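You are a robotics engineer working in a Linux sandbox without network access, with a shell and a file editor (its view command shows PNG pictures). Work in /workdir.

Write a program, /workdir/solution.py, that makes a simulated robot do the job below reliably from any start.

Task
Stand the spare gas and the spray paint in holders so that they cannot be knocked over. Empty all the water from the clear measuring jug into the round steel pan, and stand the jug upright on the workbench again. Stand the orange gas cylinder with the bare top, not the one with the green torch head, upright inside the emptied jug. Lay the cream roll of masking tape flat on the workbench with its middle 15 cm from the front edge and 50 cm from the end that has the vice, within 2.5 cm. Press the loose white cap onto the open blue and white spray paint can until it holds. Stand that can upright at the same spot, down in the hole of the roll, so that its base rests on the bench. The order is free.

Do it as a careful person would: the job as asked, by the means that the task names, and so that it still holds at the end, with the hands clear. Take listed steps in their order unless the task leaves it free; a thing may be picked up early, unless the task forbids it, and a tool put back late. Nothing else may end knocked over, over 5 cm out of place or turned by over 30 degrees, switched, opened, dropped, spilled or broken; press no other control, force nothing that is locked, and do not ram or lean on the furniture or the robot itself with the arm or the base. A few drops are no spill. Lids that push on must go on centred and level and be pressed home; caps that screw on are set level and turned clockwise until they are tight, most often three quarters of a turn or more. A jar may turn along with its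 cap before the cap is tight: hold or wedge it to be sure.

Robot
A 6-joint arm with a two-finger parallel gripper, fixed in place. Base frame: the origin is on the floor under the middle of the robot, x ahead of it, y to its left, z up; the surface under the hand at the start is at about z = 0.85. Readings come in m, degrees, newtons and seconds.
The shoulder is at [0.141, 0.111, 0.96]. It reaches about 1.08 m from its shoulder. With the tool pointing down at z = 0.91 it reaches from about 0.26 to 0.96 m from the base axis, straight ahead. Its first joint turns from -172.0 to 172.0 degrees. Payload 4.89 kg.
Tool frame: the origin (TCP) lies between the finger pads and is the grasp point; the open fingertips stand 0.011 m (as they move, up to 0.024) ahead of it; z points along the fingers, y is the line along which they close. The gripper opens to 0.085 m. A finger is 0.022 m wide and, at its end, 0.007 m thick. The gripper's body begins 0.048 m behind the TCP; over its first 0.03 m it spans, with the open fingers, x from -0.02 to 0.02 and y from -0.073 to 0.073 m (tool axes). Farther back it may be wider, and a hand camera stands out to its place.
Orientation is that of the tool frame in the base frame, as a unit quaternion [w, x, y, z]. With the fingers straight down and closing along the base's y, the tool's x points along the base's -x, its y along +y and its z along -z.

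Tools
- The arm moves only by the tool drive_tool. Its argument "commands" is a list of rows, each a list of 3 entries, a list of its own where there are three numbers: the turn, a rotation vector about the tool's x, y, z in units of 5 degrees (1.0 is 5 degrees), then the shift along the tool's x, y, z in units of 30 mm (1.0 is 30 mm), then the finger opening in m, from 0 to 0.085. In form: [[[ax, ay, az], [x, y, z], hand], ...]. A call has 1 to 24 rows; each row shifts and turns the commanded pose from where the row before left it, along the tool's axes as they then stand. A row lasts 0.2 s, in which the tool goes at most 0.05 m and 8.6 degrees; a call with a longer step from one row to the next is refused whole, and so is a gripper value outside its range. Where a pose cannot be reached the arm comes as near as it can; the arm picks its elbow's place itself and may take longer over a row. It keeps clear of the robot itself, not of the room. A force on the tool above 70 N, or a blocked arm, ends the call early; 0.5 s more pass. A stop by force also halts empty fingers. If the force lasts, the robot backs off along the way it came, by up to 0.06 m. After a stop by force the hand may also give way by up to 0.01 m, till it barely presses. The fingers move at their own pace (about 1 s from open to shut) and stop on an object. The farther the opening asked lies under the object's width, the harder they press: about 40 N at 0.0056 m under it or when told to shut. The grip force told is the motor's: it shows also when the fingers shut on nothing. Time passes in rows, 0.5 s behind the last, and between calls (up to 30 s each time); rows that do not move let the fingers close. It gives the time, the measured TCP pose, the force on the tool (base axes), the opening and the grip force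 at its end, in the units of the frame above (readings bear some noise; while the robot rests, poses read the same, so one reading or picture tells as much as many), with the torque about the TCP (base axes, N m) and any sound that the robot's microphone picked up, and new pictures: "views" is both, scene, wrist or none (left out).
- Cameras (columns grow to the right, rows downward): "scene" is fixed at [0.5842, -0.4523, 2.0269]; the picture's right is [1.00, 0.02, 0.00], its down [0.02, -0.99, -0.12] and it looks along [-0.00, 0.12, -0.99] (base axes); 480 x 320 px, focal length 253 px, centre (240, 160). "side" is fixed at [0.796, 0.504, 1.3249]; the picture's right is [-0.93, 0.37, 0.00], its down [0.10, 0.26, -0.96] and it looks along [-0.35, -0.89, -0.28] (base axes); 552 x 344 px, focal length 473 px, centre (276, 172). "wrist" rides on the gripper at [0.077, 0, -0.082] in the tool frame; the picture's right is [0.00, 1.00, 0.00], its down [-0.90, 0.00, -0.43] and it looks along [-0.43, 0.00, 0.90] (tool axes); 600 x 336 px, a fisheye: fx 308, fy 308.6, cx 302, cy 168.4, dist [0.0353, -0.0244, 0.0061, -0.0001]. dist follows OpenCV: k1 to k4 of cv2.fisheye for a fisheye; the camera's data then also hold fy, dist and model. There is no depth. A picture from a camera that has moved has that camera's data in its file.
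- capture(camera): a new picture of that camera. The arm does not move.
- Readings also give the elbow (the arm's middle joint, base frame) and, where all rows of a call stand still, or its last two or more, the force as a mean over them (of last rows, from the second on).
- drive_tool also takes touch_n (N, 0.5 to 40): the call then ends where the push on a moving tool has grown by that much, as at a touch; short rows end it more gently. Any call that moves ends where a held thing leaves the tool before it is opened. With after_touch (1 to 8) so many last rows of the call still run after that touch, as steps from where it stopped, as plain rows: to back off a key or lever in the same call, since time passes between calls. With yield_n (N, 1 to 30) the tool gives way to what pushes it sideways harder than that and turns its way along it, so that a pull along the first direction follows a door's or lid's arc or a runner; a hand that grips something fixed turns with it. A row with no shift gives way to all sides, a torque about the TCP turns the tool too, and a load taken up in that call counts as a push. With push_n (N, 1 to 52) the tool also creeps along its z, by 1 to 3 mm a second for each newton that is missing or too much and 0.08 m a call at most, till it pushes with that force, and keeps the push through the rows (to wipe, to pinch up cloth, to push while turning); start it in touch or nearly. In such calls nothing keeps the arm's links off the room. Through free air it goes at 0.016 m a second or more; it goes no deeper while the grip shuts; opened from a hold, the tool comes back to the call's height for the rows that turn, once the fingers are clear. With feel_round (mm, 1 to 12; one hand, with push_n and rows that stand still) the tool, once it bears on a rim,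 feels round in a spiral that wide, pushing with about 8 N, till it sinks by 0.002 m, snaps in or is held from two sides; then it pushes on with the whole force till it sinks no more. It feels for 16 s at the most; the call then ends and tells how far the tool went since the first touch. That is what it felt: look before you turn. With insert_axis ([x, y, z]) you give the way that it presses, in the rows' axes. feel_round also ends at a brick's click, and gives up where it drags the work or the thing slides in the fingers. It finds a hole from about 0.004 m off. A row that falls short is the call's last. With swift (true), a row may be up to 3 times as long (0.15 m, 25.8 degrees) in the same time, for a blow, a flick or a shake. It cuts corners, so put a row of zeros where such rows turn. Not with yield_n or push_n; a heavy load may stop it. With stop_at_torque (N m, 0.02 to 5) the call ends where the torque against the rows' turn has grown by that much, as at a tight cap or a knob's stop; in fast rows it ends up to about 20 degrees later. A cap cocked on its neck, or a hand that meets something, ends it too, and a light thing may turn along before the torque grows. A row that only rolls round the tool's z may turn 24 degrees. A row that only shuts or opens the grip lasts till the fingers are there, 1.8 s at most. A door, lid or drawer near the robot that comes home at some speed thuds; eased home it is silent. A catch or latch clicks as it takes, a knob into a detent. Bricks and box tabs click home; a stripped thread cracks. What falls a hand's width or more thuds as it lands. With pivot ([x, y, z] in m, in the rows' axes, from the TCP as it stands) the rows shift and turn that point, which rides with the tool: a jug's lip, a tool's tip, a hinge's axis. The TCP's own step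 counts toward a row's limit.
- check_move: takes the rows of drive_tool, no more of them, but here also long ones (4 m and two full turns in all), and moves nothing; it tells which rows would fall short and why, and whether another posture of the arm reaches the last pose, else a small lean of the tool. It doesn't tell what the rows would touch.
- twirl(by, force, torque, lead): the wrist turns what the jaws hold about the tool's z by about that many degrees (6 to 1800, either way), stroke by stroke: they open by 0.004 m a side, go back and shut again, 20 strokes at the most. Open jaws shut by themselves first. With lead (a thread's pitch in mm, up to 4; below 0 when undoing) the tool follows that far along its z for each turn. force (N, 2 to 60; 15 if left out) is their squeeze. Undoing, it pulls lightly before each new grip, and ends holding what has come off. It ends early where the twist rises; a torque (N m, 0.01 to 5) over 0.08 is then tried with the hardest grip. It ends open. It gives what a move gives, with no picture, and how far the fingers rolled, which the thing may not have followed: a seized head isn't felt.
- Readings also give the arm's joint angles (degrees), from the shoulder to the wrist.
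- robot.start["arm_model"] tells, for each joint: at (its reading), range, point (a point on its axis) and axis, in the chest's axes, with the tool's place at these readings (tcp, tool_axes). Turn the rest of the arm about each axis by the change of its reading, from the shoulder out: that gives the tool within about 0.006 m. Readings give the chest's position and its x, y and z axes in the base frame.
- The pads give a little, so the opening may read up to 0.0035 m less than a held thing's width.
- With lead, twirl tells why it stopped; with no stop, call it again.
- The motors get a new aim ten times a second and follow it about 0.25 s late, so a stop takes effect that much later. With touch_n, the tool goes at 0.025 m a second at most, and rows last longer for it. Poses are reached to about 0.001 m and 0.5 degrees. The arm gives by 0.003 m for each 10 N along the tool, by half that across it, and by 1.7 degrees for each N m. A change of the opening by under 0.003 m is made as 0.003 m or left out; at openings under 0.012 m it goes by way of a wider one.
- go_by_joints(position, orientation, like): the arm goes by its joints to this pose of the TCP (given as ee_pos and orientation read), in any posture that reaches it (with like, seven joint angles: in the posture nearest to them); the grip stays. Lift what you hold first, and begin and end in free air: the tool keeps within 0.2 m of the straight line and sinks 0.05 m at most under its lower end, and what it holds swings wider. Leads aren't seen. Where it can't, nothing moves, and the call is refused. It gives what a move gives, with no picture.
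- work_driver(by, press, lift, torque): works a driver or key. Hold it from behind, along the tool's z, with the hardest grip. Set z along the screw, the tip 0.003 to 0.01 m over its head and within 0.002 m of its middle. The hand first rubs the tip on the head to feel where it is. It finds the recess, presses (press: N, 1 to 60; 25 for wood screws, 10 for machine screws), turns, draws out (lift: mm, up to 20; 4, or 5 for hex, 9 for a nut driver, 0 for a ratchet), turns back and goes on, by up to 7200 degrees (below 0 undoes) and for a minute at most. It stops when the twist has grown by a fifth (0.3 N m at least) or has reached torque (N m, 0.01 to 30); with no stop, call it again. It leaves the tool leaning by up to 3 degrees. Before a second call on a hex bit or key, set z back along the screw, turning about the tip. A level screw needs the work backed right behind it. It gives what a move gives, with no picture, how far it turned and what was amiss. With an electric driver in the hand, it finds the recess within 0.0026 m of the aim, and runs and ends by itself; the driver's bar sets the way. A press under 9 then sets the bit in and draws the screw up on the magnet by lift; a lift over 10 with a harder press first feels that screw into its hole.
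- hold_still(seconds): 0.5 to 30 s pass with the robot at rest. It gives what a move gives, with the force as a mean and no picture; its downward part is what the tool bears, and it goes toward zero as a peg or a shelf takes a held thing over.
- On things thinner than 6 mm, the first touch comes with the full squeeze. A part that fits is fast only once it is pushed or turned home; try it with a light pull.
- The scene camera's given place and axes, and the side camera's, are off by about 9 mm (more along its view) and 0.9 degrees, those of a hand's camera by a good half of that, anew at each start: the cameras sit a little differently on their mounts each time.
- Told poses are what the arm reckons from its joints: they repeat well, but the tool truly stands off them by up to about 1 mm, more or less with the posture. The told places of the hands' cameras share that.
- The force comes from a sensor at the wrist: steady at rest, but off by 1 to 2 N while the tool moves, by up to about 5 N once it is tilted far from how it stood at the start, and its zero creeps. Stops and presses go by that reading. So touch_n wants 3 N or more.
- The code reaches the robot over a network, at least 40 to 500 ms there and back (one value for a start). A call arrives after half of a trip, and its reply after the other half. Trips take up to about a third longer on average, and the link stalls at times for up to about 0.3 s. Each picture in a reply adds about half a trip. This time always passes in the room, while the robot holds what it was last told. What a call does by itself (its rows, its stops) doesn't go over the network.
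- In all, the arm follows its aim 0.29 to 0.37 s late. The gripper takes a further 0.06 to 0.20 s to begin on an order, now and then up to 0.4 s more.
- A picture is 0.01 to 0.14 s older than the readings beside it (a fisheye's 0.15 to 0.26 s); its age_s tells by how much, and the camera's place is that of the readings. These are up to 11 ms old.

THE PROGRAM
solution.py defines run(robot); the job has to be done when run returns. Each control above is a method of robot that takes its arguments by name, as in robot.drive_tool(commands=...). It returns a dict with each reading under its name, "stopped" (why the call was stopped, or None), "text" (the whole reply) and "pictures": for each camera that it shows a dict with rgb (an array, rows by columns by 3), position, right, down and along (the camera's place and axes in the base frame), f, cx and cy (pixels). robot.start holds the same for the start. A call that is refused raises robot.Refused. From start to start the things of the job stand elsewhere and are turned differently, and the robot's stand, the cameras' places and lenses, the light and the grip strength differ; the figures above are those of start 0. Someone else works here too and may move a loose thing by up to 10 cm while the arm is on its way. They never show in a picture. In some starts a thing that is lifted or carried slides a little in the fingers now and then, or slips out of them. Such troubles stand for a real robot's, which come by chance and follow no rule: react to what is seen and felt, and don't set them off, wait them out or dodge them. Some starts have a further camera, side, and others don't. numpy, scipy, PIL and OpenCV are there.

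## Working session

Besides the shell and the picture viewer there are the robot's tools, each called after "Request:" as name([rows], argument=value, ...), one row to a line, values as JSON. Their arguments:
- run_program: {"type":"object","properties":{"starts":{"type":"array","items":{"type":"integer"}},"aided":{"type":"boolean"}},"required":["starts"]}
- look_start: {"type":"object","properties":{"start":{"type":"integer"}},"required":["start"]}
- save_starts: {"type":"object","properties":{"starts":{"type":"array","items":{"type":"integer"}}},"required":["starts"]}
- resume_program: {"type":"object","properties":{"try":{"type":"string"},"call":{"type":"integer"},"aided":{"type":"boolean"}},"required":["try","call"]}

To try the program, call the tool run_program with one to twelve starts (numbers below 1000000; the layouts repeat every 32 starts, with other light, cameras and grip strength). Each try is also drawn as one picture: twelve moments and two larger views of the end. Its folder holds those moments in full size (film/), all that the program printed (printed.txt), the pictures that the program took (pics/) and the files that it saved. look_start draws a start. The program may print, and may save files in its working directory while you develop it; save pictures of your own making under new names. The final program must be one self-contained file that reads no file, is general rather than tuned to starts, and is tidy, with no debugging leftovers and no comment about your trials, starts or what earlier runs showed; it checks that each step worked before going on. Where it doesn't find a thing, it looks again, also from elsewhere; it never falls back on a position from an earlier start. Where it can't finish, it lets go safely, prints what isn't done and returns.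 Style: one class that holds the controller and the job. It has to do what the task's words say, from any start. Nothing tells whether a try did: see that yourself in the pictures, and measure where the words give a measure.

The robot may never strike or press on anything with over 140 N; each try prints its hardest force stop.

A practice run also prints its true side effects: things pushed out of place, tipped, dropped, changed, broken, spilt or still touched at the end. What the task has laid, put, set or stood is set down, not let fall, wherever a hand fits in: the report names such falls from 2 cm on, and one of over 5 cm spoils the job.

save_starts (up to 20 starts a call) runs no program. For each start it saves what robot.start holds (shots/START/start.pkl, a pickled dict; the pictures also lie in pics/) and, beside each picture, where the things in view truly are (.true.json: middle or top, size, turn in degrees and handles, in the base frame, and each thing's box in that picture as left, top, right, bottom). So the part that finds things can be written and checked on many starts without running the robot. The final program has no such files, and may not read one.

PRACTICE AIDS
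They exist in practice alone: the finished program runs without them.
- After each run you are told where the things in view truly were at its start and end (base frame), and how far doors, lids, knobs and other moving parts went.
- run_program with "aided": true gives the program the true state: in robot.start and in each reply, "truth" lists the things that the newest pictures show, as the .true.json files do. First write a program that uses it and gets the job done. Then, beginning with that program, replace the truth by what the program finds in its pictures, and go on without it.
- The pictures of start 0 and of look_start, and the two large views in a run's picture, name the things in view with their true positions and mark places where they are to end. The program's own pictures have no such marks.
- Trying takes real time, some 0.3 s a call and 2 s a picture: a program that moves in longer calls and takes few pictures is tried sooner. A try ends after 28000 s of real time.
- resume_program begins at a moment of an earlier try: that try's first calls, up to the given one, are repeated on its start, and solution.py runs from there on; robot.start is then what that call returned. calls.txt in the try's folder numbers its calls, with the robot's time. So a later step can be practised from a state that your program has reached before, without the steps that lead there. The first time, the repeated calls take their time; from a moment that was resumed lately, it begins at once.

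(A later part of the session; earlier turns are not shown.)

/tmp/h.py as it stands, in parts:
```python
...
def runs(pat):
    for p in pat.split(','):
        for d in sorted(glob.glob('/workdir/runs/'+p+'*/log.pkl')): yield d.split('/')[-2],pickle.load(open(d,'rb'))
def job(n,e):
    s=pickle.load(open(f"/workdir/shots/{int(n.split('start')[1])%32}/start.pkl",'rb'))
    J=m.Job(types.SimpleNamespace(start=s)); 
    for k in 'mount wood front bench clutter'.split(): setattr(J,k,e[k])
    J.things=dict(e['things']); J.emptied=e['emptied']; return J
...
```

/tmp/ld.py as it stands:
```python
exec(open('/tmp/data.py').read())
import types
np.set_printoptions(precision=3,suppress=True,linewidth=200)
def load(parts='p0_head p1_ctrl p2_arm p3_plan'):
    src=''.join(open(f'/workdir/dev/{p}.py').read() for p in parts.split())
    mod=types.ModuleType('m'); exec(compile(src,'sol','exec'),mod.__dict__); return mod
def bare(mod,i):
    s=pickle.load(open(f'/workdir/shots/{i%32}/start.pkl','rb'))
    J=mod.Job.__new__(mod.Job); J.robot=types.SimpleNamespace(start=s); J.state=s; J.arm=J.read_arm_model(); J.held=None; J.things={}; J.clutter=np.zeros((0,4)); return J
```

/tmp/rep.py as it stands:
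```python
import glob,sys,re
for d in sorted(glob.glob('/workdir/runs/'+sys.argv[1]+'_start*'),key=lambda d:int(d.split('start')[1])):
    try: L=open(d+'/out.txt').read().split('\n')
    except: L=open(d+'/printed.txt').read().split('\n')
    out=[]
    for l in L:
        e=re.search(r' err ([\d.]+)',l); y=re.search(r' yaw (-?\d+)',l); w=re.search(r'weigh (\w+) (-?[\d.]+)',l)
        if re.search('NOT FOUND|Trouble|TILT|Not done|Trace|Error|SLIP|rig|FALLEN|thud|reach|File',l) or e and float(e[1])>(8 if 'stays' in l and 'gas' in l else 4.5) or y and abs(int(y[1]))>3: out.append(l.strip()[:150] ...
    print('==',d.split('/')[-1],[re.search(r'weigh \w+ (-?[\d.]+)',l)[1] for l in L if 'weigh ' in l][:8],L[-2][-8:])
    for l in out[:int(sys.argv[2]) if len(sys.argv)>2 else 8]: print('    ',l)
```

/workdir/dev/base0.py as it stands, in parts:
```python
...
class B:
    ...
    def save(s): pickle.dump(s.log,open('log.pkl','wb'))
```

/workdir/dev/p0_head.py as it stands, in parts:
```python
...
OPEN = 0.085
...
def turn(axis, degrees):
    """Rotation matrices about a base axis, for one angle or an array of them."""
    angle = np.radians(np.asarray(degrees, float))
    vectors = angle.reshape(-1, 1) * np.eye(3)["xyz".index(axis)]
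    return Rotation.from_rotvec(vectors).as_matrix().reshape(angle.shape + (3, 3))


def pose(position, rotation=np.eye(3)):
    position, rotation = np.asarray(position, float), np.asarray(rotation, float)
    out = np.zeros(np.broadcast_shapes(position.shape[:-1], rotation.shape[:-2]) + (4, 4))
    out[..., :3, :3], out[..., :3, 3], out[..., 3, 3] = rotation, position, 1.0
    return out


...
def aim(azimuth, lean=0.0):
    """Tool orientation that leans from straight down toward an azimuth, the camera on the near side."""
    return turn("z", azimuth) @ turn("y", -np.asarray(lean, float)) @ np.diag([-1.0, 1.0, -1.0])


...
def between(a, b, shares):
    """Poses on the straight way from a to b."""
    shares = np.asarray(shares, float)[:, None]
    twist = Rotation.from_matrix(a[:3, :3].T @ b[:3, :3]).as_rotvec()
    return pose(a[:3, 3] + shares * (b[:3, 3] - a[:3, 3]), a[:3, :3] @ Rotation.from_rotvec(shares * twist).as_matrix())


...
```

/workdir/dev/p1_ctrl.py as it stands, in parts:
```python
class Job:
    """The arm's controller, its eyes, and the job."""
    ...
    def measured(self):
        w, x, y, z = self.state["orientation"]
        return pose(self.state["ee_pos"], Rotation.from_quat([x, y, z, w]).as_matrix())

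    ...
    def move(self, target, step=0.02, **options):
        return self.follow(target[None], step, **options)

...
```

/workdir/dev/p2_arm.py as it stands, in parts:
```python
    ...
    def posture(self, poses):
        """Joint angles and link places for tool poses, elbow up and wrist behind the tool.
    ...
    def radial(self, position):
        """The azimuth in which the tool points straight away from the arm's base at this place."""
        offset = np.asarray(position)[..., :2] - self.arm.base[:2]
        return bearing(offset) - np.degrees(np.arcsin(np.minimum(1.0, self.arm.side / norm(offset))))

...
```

```bash
cd /workdir; cat dev/p9_dev.py dev/p9_lay.py dev/p9_drop.py; python3 /tmp/rep.py 017 14
```

```text
NAMES = {'gas cylinder':'gas','masking tape':'tape','quench pan':'pan','spray can':'can','lid':'cap','measuring jug':'jug'}
def run(robot):
    import pickle, sys, traceback, time, inspect
    out = open('out.txt', 'w'); real = sys.stdout; sys.stdout = out
    job = Job(robot); log = []; truth = {}
    cap0 = robot.capture
    def look(camera="wrist"):
        rep = cap0(camera=camera)
        for t in rep.get("truth", []): truth[t["name"]] = t
        tag = "/".join([f.function for f in inspect.stack()[1:6] if f.function not in ("look_at", "look_over", "<listcomp>", "attempt", "run", "<lambda>")][:3])
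        log.append(dict(tag=tag, cam=camera, pic=rep["pictures"][camera], T=job.measured(), opening=job.state["opening"], held=job.held, grip=job.grip, truth=dict(truth), seen=[t["name"] for t in rep.get("truth", [])], t=job.state["t"], emptied=job.emptied, things=dict(job.things), mount=job.mount, wood=dict(job.wood), front=job.front, bench=job.bench, clutter=job.clutter))
        return job.make_view(rep["pictures"][camera])
    job.look = look
    find0 = job.find
    def find(name, views, points, count, likely=()):
        f = find0(name, views, points, count, likely); s = f"   [{len(log)-1}] {job.state['t']} {log[-1]['tag']} {name} "
        if f is None: s += "NOT FOUND"
        else:
            s += f"{np.round(f[:3,3],4).tolist()} e{job.fit(name, views, f)[1]:.2f} c{job.colour_match(name, views, f[None])[0]:.2f}" + (f" FALLEN{tilt(f)}" if tilt(f) else "")
            t = truth.get({v: k for k, v in NAMES.items()}[name])
            if t:
                c = np.array(t["centre"]) - (0.0155 * heading(t["yaw"]) if name == "jug" else 0)
                s += f" err {1000*norm(c[:2]-middle(name, f)[:2]):.1f}" + (f" yaw {wrap(bearing(f[:3,0])-t['yaw']-180):.0f}" if name == "jug" else "") + (f" TILT {t['tilt']}" if t["tilt"] > 3 else "")
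        print(s); return f
    job.find = find
    feel0 = job.feel
    def feel(target, force=4.0, expected=0.0):
        r = feel0(target, force, expected)
        if r: print(f"      feel {job.held} short {r:.4f} {job.state['force']}")
        return r
    job.feel = feel
    weigh0 = job.weigh
    def weigh():
        w = weigh0()
        if job.held: print(f"      weigh {job.held} {w - job.tare:.1f} grip {job.state['finger_force']}")
        return w
    job.weigh = weigh
    send0 = job.send
    def send(poses, touch=None):
        held, grip = job.held, job.grip
        try: return send0(poses, touch)
        finally:
            h = [l for l in job.state["text"].split("\n") if l.startswith("heard") or "out of reach" in l]
            if held and not job.held: print("      SLIP", held, job.state["t"], (job.measured() @ np.linalg.inv(grip))[:3, 3].round(3), [f.function for f in inspect.stack()[1:7]])
            if h: print("      ", job.state["t"], h, job.state["force"])
    job.send = send
    if "rig" in globals(): rig(job, robot)
    try:
        job.run()
        if job.bench is not None: print("spot", job.spot()[:2, 3].round(4), "posts", len(job.clutter), "cpu", round(time.process_time()))
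    except Exception:
        traceback.print_exc(file=out)
    finally:
        sys.stdout = real; out.close()
        pickle.dump(log, open('log.pkl', 'wb'))

def rig(job, robot):
    """dev only: lay things down on purpose, to practise standing them up"""
    rng = np.random.default_rng(int(abs(robot.start["pictures"]["wrist"]["rgb"].astype(int).sum())) % 100000)
    job.emptied = SKIP_POUR
    todo = set(LAY)
    take0 = job.take
    def lay(name):
        frame, (radius, height), (level, leans) = job.things[name], SIZE[name], RAISING[name]
        first = tilt(frame) == 0
        azimuth, lean, roll, twist = (a.ravel() for a in np.meshgrid(np.arange(0.0, 360.0, 30.0) if first else [0.0], leans, [0.0, 180.0], np.arange(-180.0, 181.0, 30.0)))
        grips = pose(level * UP, aim(azimuth, lean + tilt(frame)) @ turn("z", roll))
        edges = pose(radius * heading(azimuth) + (0.0 if first else height) * UP, turn("z", azimuth))
        pivots, shares = frame @ edges, np.linspace(0.0, 1.0, 19)[:, None]
        turns = turn("z", twist * (1 - (1 - shares) ** 2)) @ pivots[:, :3, :3] @ turn("y", 90.0 * shares)
        paths = pose(pivots[:, :3, 3], turns) @ np.linalg.inv(edges) @ grips
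        cost = job.cost([backed(paths[0], 0.07), *paths[::2], backed(paths[-1], 0.07)], OPEN, without=(name,)) + job.cost(paths[::2], OPEN, without=(name,), load=(name, grips))
        cost[abs(np.diff(job.posture(paths).joints, axis=0)).max((0, 2)) > 45.0] = np.inf
        end = paths[-1] @ np.linalg.inv(grips)
        cost[((end[:, :3, 3] + height * end[:, :3, 2] - job.front[:3, 3]) @ job.front[:3, 1] < 0.04) | ((end[:, :3, 3] - job.front[:3, 3]) @ job.front[:3, 1] < 0.04)] = np.inf
        best = np.argmin(cost + rng.uniform(0, 6, len(cost)))
        if not np.isfinite(cost[best]): print("      rig: can't lay", name); return False
        tool = grips[best][None]; path = paths[:, best]
        ways = SimpleNamespace(tool=tool, near=backed(tool, 0.07), opening=OPEN, snug=None, width=2 * radius - 0.0015)
        job.opening = OPEN
        job.travel(shifted(frame @ ways.near[0], 0.05 * UP)); job.grasp(name, ways, 0)
        job.follow(shifted(path[1:], 0.002 * UP), 0.008, 2.5, rest=1); job.feel(shifted(job.aimed, -0.01 * UP), 4.0, 0.01)
        job.things[name] = end[best]; job.let_go()
        print("      SLIP(made)", name, job.state["t"], middle(name, end[best]).round(3), tilt(end[best]), "az-radial", round(float(wrap(bearing(end[best][:3, 2]) - job.radial(end[best][:3, 3])))))
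        return True
    def take(name, kind, further):
        if name in todo:
            todo.discard(name); old = job.things[name]
            if lay(name):
                if name == "cap" and rng.uniform() < 0.5: lay(name)
                job.rise(0.1); job.things[name] = old
                raise RuntimeError(f"the {name} slipped out of the fingers")
        return take0(name, kind, further)
    job.take = take

def rig(job, robot):
    """dev only: let things fall on purpose, to practise recoveries"""
    global TRIES
    TRIES = DROP_TRIES
    rng = np.random.default_rng(int(abs(robot.start["pictures"]["wrist"]["rgb"].astype(int).sum())) % 100000)
    job.emptied = SKIP_POUR
    todo = set(DROP)
    follow0 = job.follow
    def follow(path, step=0.04, degrees=8.0, *a, **k):
        import inspect
        if job.held in todo and inspect.stack()[1].function == "travel" and (job.held != "jug" or job.emptied):
            name = job.held; todo.discard(name)
            rows = resample(np.concatenate([[job.aimed], path]), step, degrees, 2)
            cut = max(1, int(len(rows) * rng.uniform(*DROP_AT)))
            while cut > 20:
                job.send(rows[:15]); rows = rows[15:]; cut -= 15
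            part = rows[:cut + 2]
            steps = np.linalg.inv(np.concatenate([[job.aimed], part[:-1]])) @ part
            turns = Rotation.from_matrix(steps[:, :3, :3]).as_rotvec(degrees=True) / 5.0
            wide = min(OPEN, job.state["opening"] + 0.008)
            job.state = robot.drive_tool(commands=[[t.tolist(), s.tolist(), 0.0 if i < cut - 2 else wide] for i, (t, s) in enumerate(zip(turns, steps[:, :3, 3] / 0.03))])
            job.aimed = job.measured(); job.held = None
            at = job.aimed @ np.linalg.inv(job.grip); job.things[name] = upright(at)
            job.state = robot.hold_still(seconds=1.0)
            print("      SLIP(made)", name, job.state["t"], at[:3, 3].round(3))
            raise RuntimeError(f"the {name} slipped out of the fingers")
        return follow0(path, step, degrees, *a, **k)
    job.follow = follow
== 017_start96 ['6.6', '4.2', '-1.2', '4.5']  cpu 107
     SLIP(made) gas 257.0 [ 0.762 -0.177  0.886] 90 az-radial -76
     Trouble: the gas slipped out of the fingers
     [18] 266.3 locate gas [0.7617, -0.0398, 0.8865] e1.17 c0.63 FALLEN90 err 0.7 TILT 90
     [20] 280.2 locate gas [0.7628, -0.0409, 0.8865] e1.50 c0.77 FALLEN90 err 1.0 TILT 90
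     SLIP(made) can 504.8 [ 0.483 -0.407  0.883] 90 az-radial 151
     Trouble: the can slipped out of the fingers
     [33] 511.3 locate can [0.4831, -0.4912, 0.883] e0.93 c0.88 FALLEN90 err 4.4 TILT 90
     [35] 522.4 locate can [0.4835, -0.4919, 0.883] e1.09 c0.73 FALLEN90 err 3.6 TILT 90
     SLIP(made) cap 650.8 [ 0.241 -0.504  0.883] 90 az-radial 26
     rig: can't lay cap
     Trouble: the cap slipped out of the fingers
     [43] 656.8 locate cap [0.2275, -0.4844, 0.883] e1.21 c0.59 FALLEN90 err 0.5 TILT 90
     [45] 667.5 locate cap [0.2279, -0.4837, 0.883] e1.61 c0.85 FALLEN90 err 0.3 TILT 90
== 017_start98 ['6.1', '5.2', '0.0']  cpu 117
     SLIP(made) gas 301.8 [ 0.757 -0.077  0.886] 90 az-radial 89
     Trouble: the gas slipped out of the fingers
     [20] 311.6 locate gas [0.6901, -0.1969, 0.8865] e1.01 c0.58 FALLEN90 err 1.0 TILT 90
     [22] 323.1 locate gas [0.6902, -0.1956, 0.8865] e1.40 c0.78 FALLEN90 err 1.4 TILT 90
     SLIP(made) can 549.4 [ 0.491 -0.44   0.883] 90 az-radial 33
     Trouble: the can slipped out of the fingers
     [35] 555.2 locate can [0.4216, -0.398, 0.883] e0.98 c0.76 FALLEN90 err 9.4 TILT 90
     [37] 566.4 locate can [0.4146, -0.3941, 0.883] e1.22 c0.87 FALLEN90 err 1.4 TILT 90
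     SLIP(made) cap 701.5 [ 0.277 -0.609  0.883] 90 az-radial 23
     rig: can't lay cap
     Trouble: the cap slipped out of the fingers
     [45] 711.3 locate cap [0.2622, -0.5907, 0.883] e1.21 c0.61 FALLEN90 err 0.2 TILT 90
     [47] 722.5 locate cap [0.2622, -0.5903, 0.883] e1.65 c0.81 FALLEN90 err 0.6 TILT 90
     767.5 ["out of reach, approached as far as the arm can: row 6 (row 6: the arm would meet the robot's body; short by 0.003 m and 7.0 degrees)"] [0.1, 3
== 017_start99 ['6.8', '6.5', '1.6']  cpu 125
     Trouble: no free way for the arm
     SLIP(made) can 424.7 [ 0.553 -0.399  0.883] 90 az-radial 25
     Trouble: the can slipped out of the fingers
     [33] 430.3 locate can [0.4836, -0.3597, 0.883] e0.94 c0.88 FALLEN90 err 10.1 TILT 90
     [35] 440.6 locate can [0.4767, -0.3552, 0.883] e1.22 c0.86 FALLEN90 err 2.2 TILT 90
     SLIP(made) cap 566.2 [ 0.323 -0.565  0.883] 90 az-radial 49
     Trouble: the cap slipped out of the fingers
     [43] 576.2 locate cap [0.3003, -0.5548, 0.883] e1.27 c0.69 FALLEN90 err 1.4 TILT 90
     [45] 586.5 locate cap [0.3003, -0.5548, 0.883] e1.77 c0.87 FALLEN90 err 1.4 TILT 90
     Trouble: no free way for the arm
     [47] 600.0 locate/press_cap cap [0.3003, -0.5548, 0.883] e1.77 c0.87 FALLEN90 err 1.4 TILT 90
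     Trouble: no free way for the arm
     [49] 614.6 locate cap [0.3003, -0.5548, 0.883] e1.76 c0.86 FALLEN90 err 1.4 TILT 90
     Trouble: no free way for the arm
== 017_start100 ['6.6', '6.5', '1.4', '4.4']  cpu 332
     SLIP jug 173.0 [ 0.663 -0.235  1.039] ['follow', 'travel', 'carry', 'stand_jug', 'empty_jug', 'attempt']
     173.0 ['heard: thud'] [0.7, -0.2, -0.7]
     Trouble: the jug slipped out of the fingers
     [16] 189.5 locate jug NOT FOUND
     [22] 219.7 look_round/locate jug NOT FOUND
     [28] 252.8 look_round/locate jug NOT FOUND
     [34] 283.8 look_round/locate jug NOT FOUND
     Trouble: can't find the jug standing on the bench
     [41] 325.3 look_round/locate/empty_jug jug NOT FOUND
     [47] 358.5 look_round/locate/empty_jug jug NOT FOUND
     [53] 389.4 look_round/locate/empty_jug jug NOT FOUND
     Trouble: can't find the jug standing on the bench
     [60] 430.7 look_round/locate/empty_jug jug NOT FOUND
     [66] 463.6 look_round/locate/empty_jug jug NOT FOUND
== 017_start102 ['6.6', '6.4', '2.3']  cpu 213
     SLIP(made) gas 268.8 [ 0.777 -0.186  0.886] 90 az-radial -75
     Trouble: the gas slipped out of the fingers
     [20] 278.2 locate gas [0.7739, -0.2851, 0.8865] e0.97 c0.39 FALLEN90 err 39.9 TILT 90
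     [22] 289.1 locate gas [0.7738, -0.0485, 0.8865] e1.37 c0.71 FALLEN90 err 0.5 TILT 90
     [24] 303.9 locate gas [0.7738, -0.0485, 0.8865] e1.38 c0.74 FALLEN90 err 0.5 TILT 90
     SLIP(made) can 532.0 [ 0.456 -0.605  0.883] 90 az-radial -59
     Trouble: the can slipped out of the fingers
     [40] 541.1 locate can [0.4936, -0.537, 0.883] e1.00 c0.65 FALLEN90 err 12.7 TILT 90
     [42] 553.4 locate can [0.4976, -0.5314, 0.883] e1.11 c0.42 FALLEN90 err 5.8 TILT 90
     SLIP(made) cap 683.0 [ 0.278 -0.538  0.883] 90 az-radial 22
     Trouble: the cap slipped out of the fingers
     [50] 692.9 locate cap [0.2606, -0.5208, 0.883] e1.22 c0.67 FALLEN90 err 0.1 TILT 90
     [52] 703.2 locate cap [0.2603, -0.5206, 0.883] e1.61 c0.84 FALLEN90 err 0.3 TILT 90
     Trouble: no room to stand the fallen cap up again
== 017_start103 ['6.9', '6.3', '1.7', '3.7'] 3 cpu 98
     SLIP(made) gas 291.1 [0.809 0.014 0.886] 90 az-radial 110
     Trouble: the gas slipped out of the fingers
     [20] 301.2 locate gas [0.807, -0.1235, 0.8865] e1.22 c0.74 FALLEN90 err 0.5 TILT 90
     [22] 315.3 locate gas [0.8074, -0.1224, 0.8865] e1.57 c0.80 FALLEN90 err 0.7 TILT 90
     SLIP(made) can 534.8 [ 0.538 -0.329  0.883] 90 az-radial -110
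     Trouble: the can slipped out of the fingers
     [35] 544.1 locate can [0.6155, -0.2831, 0.883] e1.07 c0.86 FALLEN90 err 3.5 TILT 90
     [37] 555.2 locate can [0.6154, -0.283, 0.883] e1.14 c0.52 FALLEN90 err 3.5 TILT 90
     SLIP can 581.5 [ 0.631 -0.275  0.88 ] ['follow', 'raise_up', 'locate', '<lambda>', 'attempt', 'recover']
     Trouble: the can slipped out of the fingers
     [38] 588.8 locate/stand_can can [0.6311, -0.276, 0.883] e1.10 c0.89 FALLEN90 err 3.5 TILT 90
     [40] 600.1 locate/stand_can can [0.631, -0.2759, 0.883] e1.12 c0.47 FALLEN90 err 3.6 TILT 90
     721.5 ["out of reach, approached as far as the arm can: row 4 (row 4: the arm would meet the robot's body; short by 0.001 m and 3.0 degrees)"] [-4.2, 
     Trouble: the arm fell short of a pose
== 017_start105 ['6.1', '5.9', '1.1', '4.2']  cpu 134
     SLIP(made) gas 236.7 [ 0.851 -0.079  0.886] 90 az-radial 115
     Trouble: the gas slipped out of the fingers
     [18] 246.8 locate gas [0.8489, 0.0196, 0.8865] e1.03 c0.42 FALLEN90 err 40.4 TILT 90
     [20] 262.3 locate gas [0.8472, -0.2174, 0.8865] e1.52 c0.75 FALLEN90 err 1.5 TILT 90
     [22] 281.1 locate gas [0.8472, -0.2174, 0.8865] e1.48 c0.78 FALLEN90 err 1.5 TILT 90
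     SLIP(made) can 499.8 [ 0.607 -0.506  0.883] 90 az-radial -104
     Trouble: the can slipped out of the fingers
     [35] 509.2 locate can [0.6887, -0.4653, 0.883] e1.04 c0.77 FALLEN90 err 4.1 TILT 90
     [37] 522.8 locate can [0.6879, -0.4661, 0.883] e1.21 c0.45 FALLEN90 err 5.2 TILT 90
     SLIP can 605.3 [ 0.586 -0.476  0.898] ['follow', 'travel', 'carry', 'stand_can', 'attempt', 'run']
     Trouble: the can slipped out of the fingers
     SLIP(made) cap 692.1 [ 0.312 -0.575  0.883] 90 az-radial 19
     Trouble: the cap slipped out of the fingers
     [49] 698.5 locate cap [0.2966, -0.5552, 0.883] e1.28 c0.59 FALLEN90 err 1.4 TILT 90
== 017_start107 ['6.6', '6.7', '2.3', '0.7']  cpu 189
     rig: can't lay gas
     SLIP(made) can 342.9 [ 0.568 -0.439  0.883] 90 az-radial -9
     Trouble: the can slipped out of the fingers
     [26] 346.5 locate can [0.5237, -0.3717, 0.883] e0.85 c0.86 FALLEN90 err 8.6 TILT 90
     [28] 356.7 locate can [0.5221, -0.366, 0.883] e1.21 c0.58 FALLEN90 err 3.2 TILT 90
     Trouble: no room to stand the fallen can up again
     [30] 370.2 locate/stand_can can [0.5217, -0.3663, 0.883] e1.22 c0.62 FALLEN90 err 3.0 TILT 90
     Trouble: no room to stand the fallen can up again
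     [32] 382.3 locate can [0.5221, -0.3663, 0.883] e1.19 c0.58 FALLEN90 err 3.3 TILT 90
     Trouble: no room to stand the fallen can up again
     [34] 396.5 locate/stand_can can [0.5221, -0.3662, 0.883] e1.21 c0.60 FALLEN90 err 3.3 TILT 90
     Trouble: no room to stand the fallen can up again
     [36] 410.7 locate can [0.5221, -0.3665, 0.883] e1.21 c0.57 FALLEN90 err 3.4 TILT 90
     Trouble: no room to stand the fallen can up again
```

```bash
cd /workdir; echo; sed -n '/^ *\[47\]/,$p' runs/017_start98/out.txt | head -50; echo ======; sed -n '/^ *\[40\]/,$p' runs/017_start103/out.txt | head -40; ls runs/017_start98 runs/017_start98/film
```

```text
   [47] 722.5 locate cap [0.2622, -0.5903, 0.883] e1.65 c0.81 FALLEN90 err 0.6 TILT 90
      feel cap short 0.0080 [0.1, 2.9, 1.9]
       767.5 ["out of reach, approached as far as the arm can: row 6 (row 6: the arm would meet the robot's body; short by 0.003 m and 7.0 degrees)"] [0.1, 3.0, 0.8]
Trouble: the arm fell short of a pose
       768.9 ["out of reach, approached as far as the arm can: row 2 (row 2: the arm would meet the robot's body; short by 0.002 m and 5.0 degrees)"] [0.4, 3.4, 0.7]
Trouble: the arm fell short of a pose
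       770.3 ["out of reach, approached as far as the arm can: row 2 (row 2: the arm would meet the robot's body; short by 0.002 m and 5.0 degrees)"] [0.1, 3.1, 1.1]
Trouble: the arm fell short of a pose
       771.7 ["out of reach, approached as far as the arm can: row 2 (row 2: the arm would meet the robot's body; short by 0.002 m and 5.0 degrees)"] [0.1, 3.2, 0.7]
Trouble: the arm fell short of a pose
       773.2 ["out of reach, approached as far as the arm can: row 2 (row 2: the arm would meet the robot's body; short by 0.002 m and 5.0 degrees)"] [0.1, 3.2, 0.6]
Trouble: the arm fell short of a pose
       774.6 ["out of reach, approached as far as the arm can: row 2 (row 2: the arm would meet the robot's body; short by 0.002 m and 5.0 degrees)"] [0.3, 3.3, 0.6]
Trouble: the arm fell short of a pose
       776.0 ["out of reach, approached as far as the arm can: row 2 (row 2: the arm would meet the robot's body; short by 0.002 m and 5.0 degrees)"] [0.1, 3.0, 0.6]
Trouble: the arm fell short of a pose
       777.5 ["out of reach, approached as far as the arm can: row 2 (row 2: the arm would meet the robot's body; short by 0.002 m and 5.0 degrees)"] [0.2, 3.6, 0.7]
Trouble: the arm fell short of a pose
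       778.9 ["out of reach, approached as far as the arm can: row 2 (row 2: the arm would meet the robot's body; short by 0.002 m and 5.0 degrees)"] [0.4, 3.3, 0.5]
Trouble: the arm fell short of a pose
       780.5 ["out of reach, approached as far as the arm can: row 3 (row 3: the arm would meet the robot's body; short by 0.029 m and 5.0 degrees)"] [-0.3, 3.3, 0.2]
Trouble: the arm fell short of a pose
Not done: press the cap onto the can.
spot [ 0.3888 -0.5296] posts 18 cpu 117
======
   [40] 600.1 locate/stand_can can [0.631, -0.2759, 0.883] e1.12 c0.47 FALLEN90 err 3.6 TILT 90
      feel can short 0.0119 [3.4, 0.6, -2.5]
   [41] 647.7 locate/stand_can can [0.6618, -0.2604, 0.85] e1.02 c0.66 err 0.4
   [42] 653.7 stays/approach/take can [0.6626, -0.2608, 0.85] e0.88 c0.67 err 1.0
   [43] 661.2 stays/approach/take can [0.6607, -0.2597, 0.85] e1.02 c0.61 err 1.3
   [44] 697.9 stays/stand_can tape [0.3559, -0.4228, 0.85] e1.58 c0.47 err 0.2
      feel can short 0.0121 [0.5, -0.7, -1.9]
   [45] 708.8 stays/stand_can can [0.3569, -0.4217, 0.85] e1.09 c0.62 err 0.7
   [46] 713.4 locate/press_cap cap [0.2125, -0.4525, 0.85] e1.80 c0.79 err 0.7
       721.5 ["out of reach, approached as far as the arm can: row 4 (row 4: the arm would meet the robot's body; short by 0.001 m and 3.0 degrees)"] [-4.2, -2.3, -2.2]
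Trouble: the arm fell short of a pose
       722.7 ["out of reach, approached as far as the arm can: row 1 (row 1: the arm would meet the robot's body; short by 0.004 m and 0.0 degrees)"] [-4.4, -2.5, -2.2]
Trouble: the arm fell short of a pose
   [47] 727.2 locate/press_cap cap [0.2128, -0.4526, 0.85] e1.79 c0.79 err 0.9
   [48] 732.9 stays/approach/take cap [0.2124, -0.4526, 0.85] e1.58 c0.79 err 0.5
   [49] 736.4 stays/approach/take cap [0.2124, -0.4529, 0.85] e1.52 c0.67 err 0.4
   [50] 758.9 stays/press_cap tape [0.3555, -0.4228, 0.85] e1.27 c0.40 err 0.5
      feel cap short 0.0105 [-0.1, -0.6, 0.5]
       768.7 ['heard: snap'] [-1.3, 1.6, 11.3]
      weigh cap 3.7 grip 33.6
      feel cap short 0.0176 [-0.5, -0.8, -0.4]
   [51] 783.9 locate/inspect cap [0.3566, -0.4213, 0.9975] e1.72 c0.73 err 0.9
   [52] 788.9 locate/inspect tape [0.3555, -0.4224, 0.85] e0.93 c0.23 err 0.8
   [53] 796.1 locate/check_gas/inspect gas [0.6409, -0.0939, 0.85] e1.45 c0.53 err 1.3
The job is done.
spot [ 0.3543 -0.4227] posts 13 cpu 98
runs/017_start98:
calls.txt
film
film.png
log.pkl
out.txt
pics
printed.txt
solution.py

runs/017_start98/film:
00_0s.png
01_24s.png
02_72s.png
03_111s.png
04_151s.png
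05_182s.png
06_234s.png
07_296s.png
08_378s.png
09_526s.png
10_652s.png
11_783s.png
```

```bash
cd /workdir; grep -v "NOT FOUND" runs/017_start100/out.txt | tail -50; echo =====;  sed -n '/^ *\[43\]/,$p' runs/017_start99/out.txt | head -20
```

```text
      SLIP(made) can 1335.5 [ 0.506 -0.325  0.883] 90 az-radial 59
Trouble: the can slipped out of the fingers
   [210] 1341.9 locate can [0.4169, -0.3204, 0.883] e0.99 c0.76 FALLEN90 err 1.4 TILT 90
   [212] 1352.2 locate can [0.4167, -0.3205, 0.883] e1.15 c0.85 FALLEN90 err 1.3 TILT 90
      feel None short 0.0791 [-2.5, 0.1, 3.5]
Trouble: the fingers met something on their way to the can
   [214] 1377.7 locate/stand_can can [0.4168, -0.3206, 0.883] e1.14 c0.86 FALLEN90 err 1.4 TILT 90
      feel None short 0.0788 [-2.6, -0.4, 3.6]
Trouble: the fingers met something on their way to the can
   [216] 1403.4 locate can [0.4169, -0.3206, 0.883] e1.16 c0.86 FALLEN90 err 1.5 TILT 90
      feel None short 0.0791 [-2.5, -0.6, 3.3]
Trouble: the fingers met something on their way to the can
   [218] 1429.3 locate/stand_can can [0.4167, -0.3206, 0.883] e1.14 c0.86 FALLEN90 err 1.3 TILT 90
      feel None short 0.0782 [-2.2, -1.0, 3.6]
Trouble: the fingers met something on their way to the can
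   [220] 1455.5 locate can [0.4165, -0.3206, 0.883] e1.14 c0.87 FALLEN90 err 1.1 TILT 90
      feel None short 0.0779 [-2.3, -0.5, 2.8]
Trouble: the fingers met something on their way to the can
   [222] 1481.6 locate/stand_can can [0.4167, -0.3206, 0.883] e1.16 c0.87 FALLEN90 err 1.3 TILT 90
      feel None short 0.0778 [-3.6, 1.3, 5.8]
Trouble: the fingers met something on their way to the can
   [224] 1508.0 locate can [0.4172, -0.3206, 0.883] e1.15 c0.84 FALLEN90 err 1.8 TILT 90
      feel None short 0.0782 [-3.3, 0.2, 5.4]
Trouble: the fingers met something on their way to the can
   [226] 1534.8 locate/stand_can can [0.4202, -0.3206, 0.883] e1.14 c0.61 FALLEN90 err 4.7 TILT 90
      feel None short 0.0764 [-1.8, 0.1, 2.1]
Trouble: the fingers met something on their way to the can
   [228] 1561.3 locate can [0.417, -0.3206, 0.883] e1.15 c0.85 FALLEN90 err 1.6 TILT 90
      feel None short 0.0422 [-3.2, -0.2, 4.2]
Trouble: the fingers met something on their way to the can
   [230] 1591.7 locate/press_cap can [0.4168, -0.3206, 0.883] e1.12 c0.85 FALLEN90 err 1.4 TILT 90
      feel can short 0.0112 [0.3, -0.1, -3.6]
   [231] 1633.3 locate/press_cap can [0.3883, -0.3202, 0.85] e0.81 c0.68 err 1.3
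   [232] 1640.5 locate/press_cap cap [0.2486, -0.4885, 0.85] e1.77 c0.79 err 0.8
      SLIP cap 1669.9 [ 0.248 -0.505  0.878] ['follow', 'lay', 'take', 'take_for', 'press_cap', 'attempt']
Trouble: the cap slipped out of the fingers
   [233] 1683.0 locate cap [0.2275, -0.4882, 0.85] e1.78 c0.79 err 0.5
   [234] 1690.0 locate/press_cap can [0.3883, -0.3201, 0.85] e0.85 c0.69 err 1.3
   [235] 1697.4 locate/press_cap cap [0.2278, -0.4885, 0.85] e1.75 c0.79 err 0.9
   [236] 1704.5 stays/approach/take cap [0.2278, -0.4889, 0.85] e1.55 c0.73 err 1.2
   [237] 1707.9 stays/approach/take cap [0.2274, -0.4892, 0.85] e1.52 c0.64 err 1.2
      feel cap short 0.0106 [-0.4, -0.9, 1.5]
       1741.5 ['heard: snap'] [-2.8, -1.6, 12.3]
      weigh cap 4.4 grip 21.3
      feel cap short 0.0160 [0.2, -0.3, -1.2]
   [238] 1757.1 locate/inspect cap [0.3887, -0.3197, 0.9975] e1.59 c0.79 err 0.9
   [239] 1764.6 locate/inspect tape [0.35, -0.5479, 0.85] e1.62 c0.55 err 1.0
   [240] 1770.5 locate/inspect tape [0.35, -0.5483, 0.85] e1.89 c0.63 err 1.0
Not done: empty the jug into the pan and stand it upright; stand the gas cylinder in the jug; lay the roll of tape in its place; stand the can in the roll.
spot [ 0.3897 -0.4597] posts 16 cpu 332
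=====
   [43] 576.2 locate cap [0.3003, -0.5548, 0.883] e1.27 c0.69 FALLEN90 err 1.4 TILT 90
   [45] 586.5 locate cap [0.3003, -0.5548, 0.883] e1.77 c0.87 FALLEN90 err 1.4 TILT 90
Trouble: no free way for the arm
   [47] 600.0 locate/press_cap cap [0.3003, -0.5548, 0.883] e1.77 c0.87 FALLEN90 err 1.4 TILT 90
Trouble: no free way for the arm
   [49] 614.6 locate cap [0.3003, -0.5548, 0.883] e1.76 c0.86 FALLEN90 err 1.4 TILT 90
Trouble: no free way for the arm
   [51] 628.9 locate/press_cap cap [0.3003, -0.5548, 0.883] e1.75 c0.88 FALLEN90 err 1.4 TILT 90
Trouble: no free way for the arm
   [53] 642.9 locate cap [0.3003, -0.5548, 0.883] e1.78 c0.88 FALLEN90 err 1.4 TILT 90
Trouble: no free way for the arm
   [55] 657.7 locate/press_cap cap [0.3003, -0.5548, 0.883] e1.75 c0.83 FALLEN90 err 1.4 TILT 90
Trouble: no free way for the arm
   [57] 672.5 locate cap [0.3003, -0.5544, 0.883] e1.77 c0.84 FALLEN90 err 1.6 TILT 90
Trouble: no free way for the arm
   [59] 686.6 locate/press_cap cap [0.3003, -0.5548, 0.883] e1.76 c0.87 FALLEN90 err 1.4 TILT 90
Trouble: no free way for the arm
   [61] 702.0 locate cap [0.3003, -0.5548, 0.883] e1.76 c0.88 FALLEN90 err 1.4 TILT 90
Trouble: no free way for the arm
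   [62] 710.1 locate/inspect tape [0.4278, -0.4933, 0.85] e0.92 c0.33 err 1.1
```

```bash
cd /workdir; grep -n "^ *[0-9]* *76[0-9]\|76[0-9]\.[0-9]" runs/017_start98/calls.txt | head; head -5 runs/017_start98/calls.txt; grep -n "71[0-9]\.[0-9]\|72[0-3]\.[0-9]" runs/017_start103/calls.txt | head; grep -v "NOT FOUND" runs/017_start100/out.txt | sed -n 14,75p | cut -c1-150
```

```text
241:241 760.5 s drive_tool
242:242 762.0 s drive_tool
243:243 765.2 s drive_tool
244:244 767.5 s drive_tool
245:245 768.9 s drive_tool
1 0.2 s capture
2 0.7 s capture
3 4.4 s drive_tool
4 8.0 s drive_tool
5 8.4 s capture
236:236 713.4 s drive_tool
237:237 713.7 s capture
238:238 719.8 s drive_tool
239:239 721.5 s drive_tool
240:240 722.7 s drive_tool
      SLIP jug 173.0 [ 0.663 -0.235  1.039] ['follow', 'travel', 'carry', 'stand_jug', 'empty_jug', 'attempt']
       173.0 ['heard: thud'] [0.7, -0.2, -0.7]
Trouble: the jug slipped out of the fingers
Trouble: can't find the jug standing on the bench
   [35] 294.3 locate/empty_jug pan [0.6509, -0.6852, 0.85] e0.95 c0.80 err 1.7
Trouble: can't find the jug standing on the bench
   [54] 399.4 locate/empty_jug pan [0.6509, -0.6852, 0.85] e0.96 c0.80 err 1.7
Trouble: can't find the jug standing on the bench
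   [73] 503.6 locate/empty_jug pan [0.6505, -0.6856, 0.85] e0.96 c0.80 err 2.2
Trouble: can't find the jug standing on the bench
   [92] 607.9 locate/empty_jug pan [0.6506, -0.6852, 0.85] e0.94 c0.80 err 1.9
Trouble: can't find the jug standing on the bench
Trouble: can't find the jug standing on the bench
Trouble: can't find the jug standing on the bench
Trouble: can't find the jug standing on the bench
   [182] 1102.6 look_round/locate/stand_gas jug [1.0767, 0.0148, 0.85] e0.35 c0.36 err 481.4 yaw 6 TILT 86
Trouble: can't find the jug standing on the bench
   [202] 1210.6 look_round/locate/stand_gas jug [1.0803, 0.0208, 0.85] e0.34 c0.42 err 488.1 yaw -145 TILT 86
Trouble: can't find the jug standing on the bench
   [205] 1241.0 locate/lay_tape tape [0.3055, -0.6942, 0.85] e1.87 c0.75 err 0.5
   [206] 1245.0 stays/approach/take tape [0.3055, -0.6946, 0.85] e1.71 c0.65 err 0.8
   [207] 1248.0 stays/approach/take tape [0.3059, -0.6946, 0.85] e1.70 c0.33 err 1.1
      feel tape short 0.0120 [0.5, -0.2, 1.0]
   [208] 1280.2 locate/lay_tape tape [0.392, -0.4613, 0.85] e1.87 c0.76 err 1.0
   [209] 1284.9 locate/stand_can can [0.4491, -0.3253, 0.85] e0.79 c0.68 err 1.1
      feel can short 0.0095 [-1.3, -0.3, -1.6]
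      SLIP(made) can 1335.5 [ 0.506 -0.325  0.883] 90 az-radial 59
Trouble: the can slipped out of the fingers
   [210] 1341.9 locate can [0.4169, -0.3204, 0.883] e0.99 c0.76 FALLEN90 err 1.4 TILT 90
   [212] 1352.2 locate can [0.4167, -0.3205, 0.883] e1.15 c0.85 FALLEN90 err 1.3 TILT 90
      feel None short 0.0791 [-2.5, 0.1, 3.5]
Trouble: the fingers met something on their way to the can
   [214] 1377.7 locate/stand_can can [0.4168, -0.3206, 0.883] e1.14 c0.86 FALLEN90 err 1.4 TILT 90
      feel None short 0.0788 [-2.6, -0.4, 3.6]
Trouble: the fingers met something on their way to the can
   [216] 1403.4 locate can [0.4169, -0.3206, 0.883] e1.16 c0.86 FALLEN90 err 1.5 TILT 90
      feel None short 0.0791 [-2.5, -0.6, 3.3]
Trouble: the fingers met something on their way to the can
   [218] 1429.3 locate/stand_can can [0.4167, -0.3206, 0.883] e1.14 c0.86 FALLEN90 err 1.3 TILT 90
      feel None short 0.0782 [-2.2, -1.0, 3.6]
Trouble: the fingers met something on their way to the can
   [220] 1455.5 locate can [0.4165, -0.3206, 0.883] e1.14 c0.87 FALLEN90 err 1.1 TILT 90
      feel None short 0.0779 [-2.3, -0.5, 2.8]
Trouble: the fingers met something on their way to the can
   [222] 1481.6 locate/stand_can can [0.4167, -0.3206, 0.883] e1.16 c0.87 FALLEN90 err 1.3 TILT 90
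      feel None short 0.0778 [-3.6, 1.3, 5.8]
Trouble: the fingers met something on their way to the can
   [224] 1508.0 locate can [0.4172, -0.3206, 0.883] e1.15 c0.84 FALLEN90 err 1.8 TILT 90
      feel None short 0.0782 [-3.3, 0.2, 5.4]
Trouble: the fingers met something on their way to the can
   [226] 1534.8 locate/stand_can can [0.4202, -0.3206, 0.883] e1.14 c0.61 FALLEN90 err 4.7 TILT 90
      feel None short 0.0764 [-1.8, 0.1, 2.1]
Trouble: the fingers met something on their way to the can
   [228] 1561.3 locate can [0.417, -0.3206, 0.883] e1.15 c0.85 FALLEN90 err 1.6 TILT 90
      feel None short 0.0422 [-3.2, -0.2, 4.2]
Trouble: the fingers met something on their way to the can
   [230] 1591.7 locate/press_cap can [0.4168, -0.3206, 0.883] e1.12 c0.85 FALLEN90 err 1.4 TILT 90
      feel can short 0.0112 [0.3, -0.1, -3.6]
   [231] 1633.3 locate/press_cap can [0.3883, -0.3202, 0.85] e0.81 c0.68 err 1.3
   [232] 1640.5 locate/press_cap cap [0.2486, -0.4885, 0.85] e1.77 c0.79 err 0.8
      SLIP cap 1669.9 [ 0.248 -0.505  0.878] ['follow', 'lay', 'take', 'take_for', 'press_cap', 'attempt']
Trouble: the cap slipped out of the fingers
```

```bash
cd /workdir; cat > /tmp/a1.py <<'E'
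exec(open('/tmp/h.py').read())
np.set_printoptions(precision=3,suppress=True,linewidth=150)
for n,L in runs('017_start103,017_start98'):
    for i in (45,46,47,48,-1):
        if i>=len(L): continue
        e=L[i]; J=job(n,e); at=J.posture(e['T'][None]); print(n,i,e['tag'],e['t'],e['T'][:3,3],at.joints[0],at.slack)
print(J.arm)
print(J.robot.start['arm_model'])
E
python3 /tmp/a1.py
```

```text
017_start103 45 stays/stand_can 708.8 [ 0.356 -0.423  1.065] [-70.131   1.9    99.533 101.413  89.887  50.123] [53.113]
017_start103 46 locate/press_cap 713.4 [ 0.213 -0.466  1.019] [-87.671   8.465  96.529  89.134  90.1    -0.112] [52.9]
017_start103 47 locate/press_cap 727.2 [ 0.213 -0.466  1.019] [-87.764   8.461  96.541  89.237  89.853   0.007] [53.147]
017_start103 48 stays/approach/take 732.9 [ 0.212 -0.452  0.999] [-87.734  -0.928 112.389 111.407  89.898  32.363] [47.611]
017_start103 -1 locate/check_gas/inspect 796.1 [ 0.651 -0.098  1.244] [-22.461  28.092  36.28   48.611  89.78   -0.371] [22.28]
017_start98 45 locate 711.3 [ 0.248 -0.573  1.018] [-84.714  23.767  76.668  84.743  89.84    0.029] [53.16]
017_start98 46 locate 716.9 [ 0.266 -0.624  1.025] [-87.354  27.871  70.399  85.92   79.841  39.294] [56.399]
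017_start98 47 locate 722.5 [ 0.285 -0.622  1.026] [-78.175  30.95   65.55   84.136  99.763 -39.441] [43.237]
017_start98 -1 locate 722.5 [ 0.285 -0.622  1.026] [-78.175  30.95   65.55   84.136  99.763 -39.441] [43.237]
namespace(base=array([0.06, 0.  , 0.96]), upper=np.float64(0.424990792426804), fore=np.float64(0.3920406587786583), side=np.float64(0.13406423), wrist=np.float64(0.09995806000000002), tool=np.float64(0.24202837999999996), limits=array([[-170.,  170.],
       [ -95.,  112.],
       [   2.,  164.],
       [ -66.,  273.],
       [-170.,  170.],
       [-175.,  175.]]))
{'at': [-67.32, -16.87, 0.0, 76.6, 59.81, 89.94, -67.26], 'range': [[-170.0, 170.0], [-95.0, 112.0], [0.0, 0.0], [2.0, 164.0], [-66.0, 273.0], [-170.0, 170.0], [-175.0, 175.0]], 'point': [[0.06, 0.0, 0.0], [0.1873, 0.0532, 0.0], [0.1873, 0.0532, 0.0], [0.0189, 0.1165, 0.4067], [0.1495, -0.1959, 0.6043], [0.2666, -0.147, 0.6043], [0.3053, -0.2393, 0.5044]], 'axis': [[0.0, 0.0, 1.0], [0.9227, 0.3856, 0.0], [0.0, 0.0, 0.0], [0.9227, 0.3856, 0.0], [-0.9227, -0.3856, 0.0], [-0.3856, 0.9227, -0.0013], [0.0014, -0.0008, -1.0]], 'slides': [False, False, False, False, False, False, False], 'tcp': [0.3055, -0.2394, 0.3624], 'tool_axes': [[-1.0, 0.0011, -0.0014], [0.0011, 1.0, -0.0008], [0.0014, -0.0008, -1.0]]}
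```

```bash
cd /workdir; cat > /tmp/a2.py <<'E'
exec(open('/tmp/h.py').read())
np.set_printoptions(precision=3,suppress=True,linewidth=150)
for n,L in runs('017_start100'):
    last=None
    for i,e in enumerate(L):
        t=e['truth']; cur=(tuple(np.round(t['masking tape']['centre'],2)),tuple(np.round(t['measuring jug']['centre'],2)),t['measuring jug']['tilt'])
        if cur!=last: print(i,e['t'],e['tag'],np.array(cur[0]),np.array(cur[1]),cur[2], t['measuring jug'].get('yaw')); last=cur
    print(L[16]['truth']['measuring jug'])
    from PIL import Image
    ims=[L[i]['pic']['rgb'] for i in (15,16,211,212)]
    Image.fromarray(np.vstack([np.hstack(ims[:2]),np.hstack(ims[2:])])).save('v/m0.png')
E
python3 /tmp/a2.py
```

```text
0 0.0 survey/<module> [ 0.3  -0.69  0.86] [ 0.6  -0.24  0.92] 0 -164.0
14 121.4 glimpse/pour/empty_jug [ 0.3  -0.69  0.86] [ 0.55 -0.74  1.06] 3 -145.0
15 184.7 locate [ 0.3  -0.69  0.86] [ 0.71 -0.32  0.91] 86 -123.0
208 1280.2 locate/lay_tape [ 0.39 -0.46  0.86] [ 0.71 -0.32  0.91] 86 -123.0
210 1341.9 locate [ 0.39 -0.46  0.86] [ 0.72 -0.31  0.91] 86 -130.0
215 1398.6 locate [ 0.39 -0.46  0.86] [ 0.72 -0.32  0.91] 86 -130.0
217 1424.5 locate/stand_can [ 0.39 -0.46  0.86] [ 0.72 -0.31  0.91] 86 -130.0
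219 1450.6 locate [ 0.39 -0.46  0.86] [ 0.73 -0.31  0.91] 86 -130.0
227 1556.5 locate [ 0.39 -0.46  0.86] [ 0.74 -0.3   0.91] 86 -133.0
229 1586.8 locate/press_cap [ 0.39 -0.46  0.86] [ 0.75 -0.3   0.91] 86 -127.0
231 1633.3 locate/press_cap [ 0.39 -0.46  0.86] [ 0.74 -0.3   0.9 ] 86 -134.0
233 1683.0 locate [ 0.35 -0.55  0.86] [ 0.74 -0.3   0.9 ] 86 -134.0
{'name': 'measuring jug', 'centre': [0.712, -0.322, 0.907], 'size': [0.173, 0.12, 0.145], 'yaw': -123.0, 'tilt': 86, 'foot_top_z': [0.825, 0.99], 'handles': [[0.675, -0.391, 0.926]]}
```

View /workdir/v/m0.png

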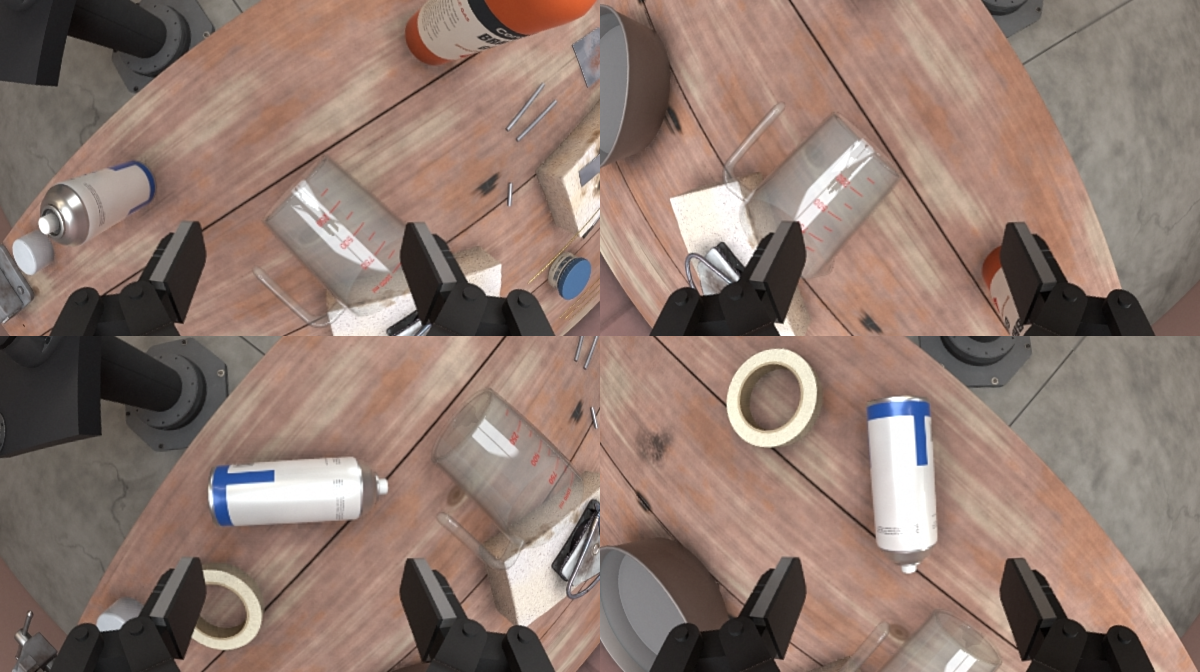

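```bash
cd /workdir; cp -r dev bak/dev_after017; cat dev/p0_head.py dev/p1_ctrl.py dev/p2_arm.py dev/p3_plan.py dev/p4_eyes.py dev/p5_find.py dev/p6_job.py > solution.py; cat >> solution.py <<'E'

def run(robot):
    import pickle
    job = Job(robot); rng = np.random.default_rng(1); out = []
    for place in ([0.55, -0.15, 1.2], [0.3, -0.45, 1.15]):
        job.move(pose(place, aim(job.radial(np.array(place)))), 0.04, rest=3)
        here = job.measured()
        n = 0
        while n < 350:
            target = pose(place + rng.uniform([-0.15, -0.15, -0.25], [0.15, 0.15, 0.0]), aim(rng.uniform(-180, 180), rng.uniform(30, 100)) @ turn("z", rng.uniform(-180, 180)))
            path = between(here, target, np.linspace(0, 1, 21))
            at = job.posture(path)
            if at.slack.min() < -8 or abs(np.diff(at.joints, axis=0)).max() > 40: continue
            n += 1
            steps = np.linalg.inv(path[:-1]) @ path[1:]
            turns = Rotation.from_matrix(steps[:, :3, :3]).as_rotvec(degrees=True) / 5.0
            try: r = robot.check_move(commands=[[t.tolist(), s.tolist(), OPEN] for t, s in zip(turns, steps[:, :3, 3] / 0.03)])
            except robot.Refused as e: r = dict(text="REF " + str(e))
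            out.append((path, r["text"]))
    pickle.dump(out, open("probe.pkl", "wb"))
E
```

```text
(no output)
```

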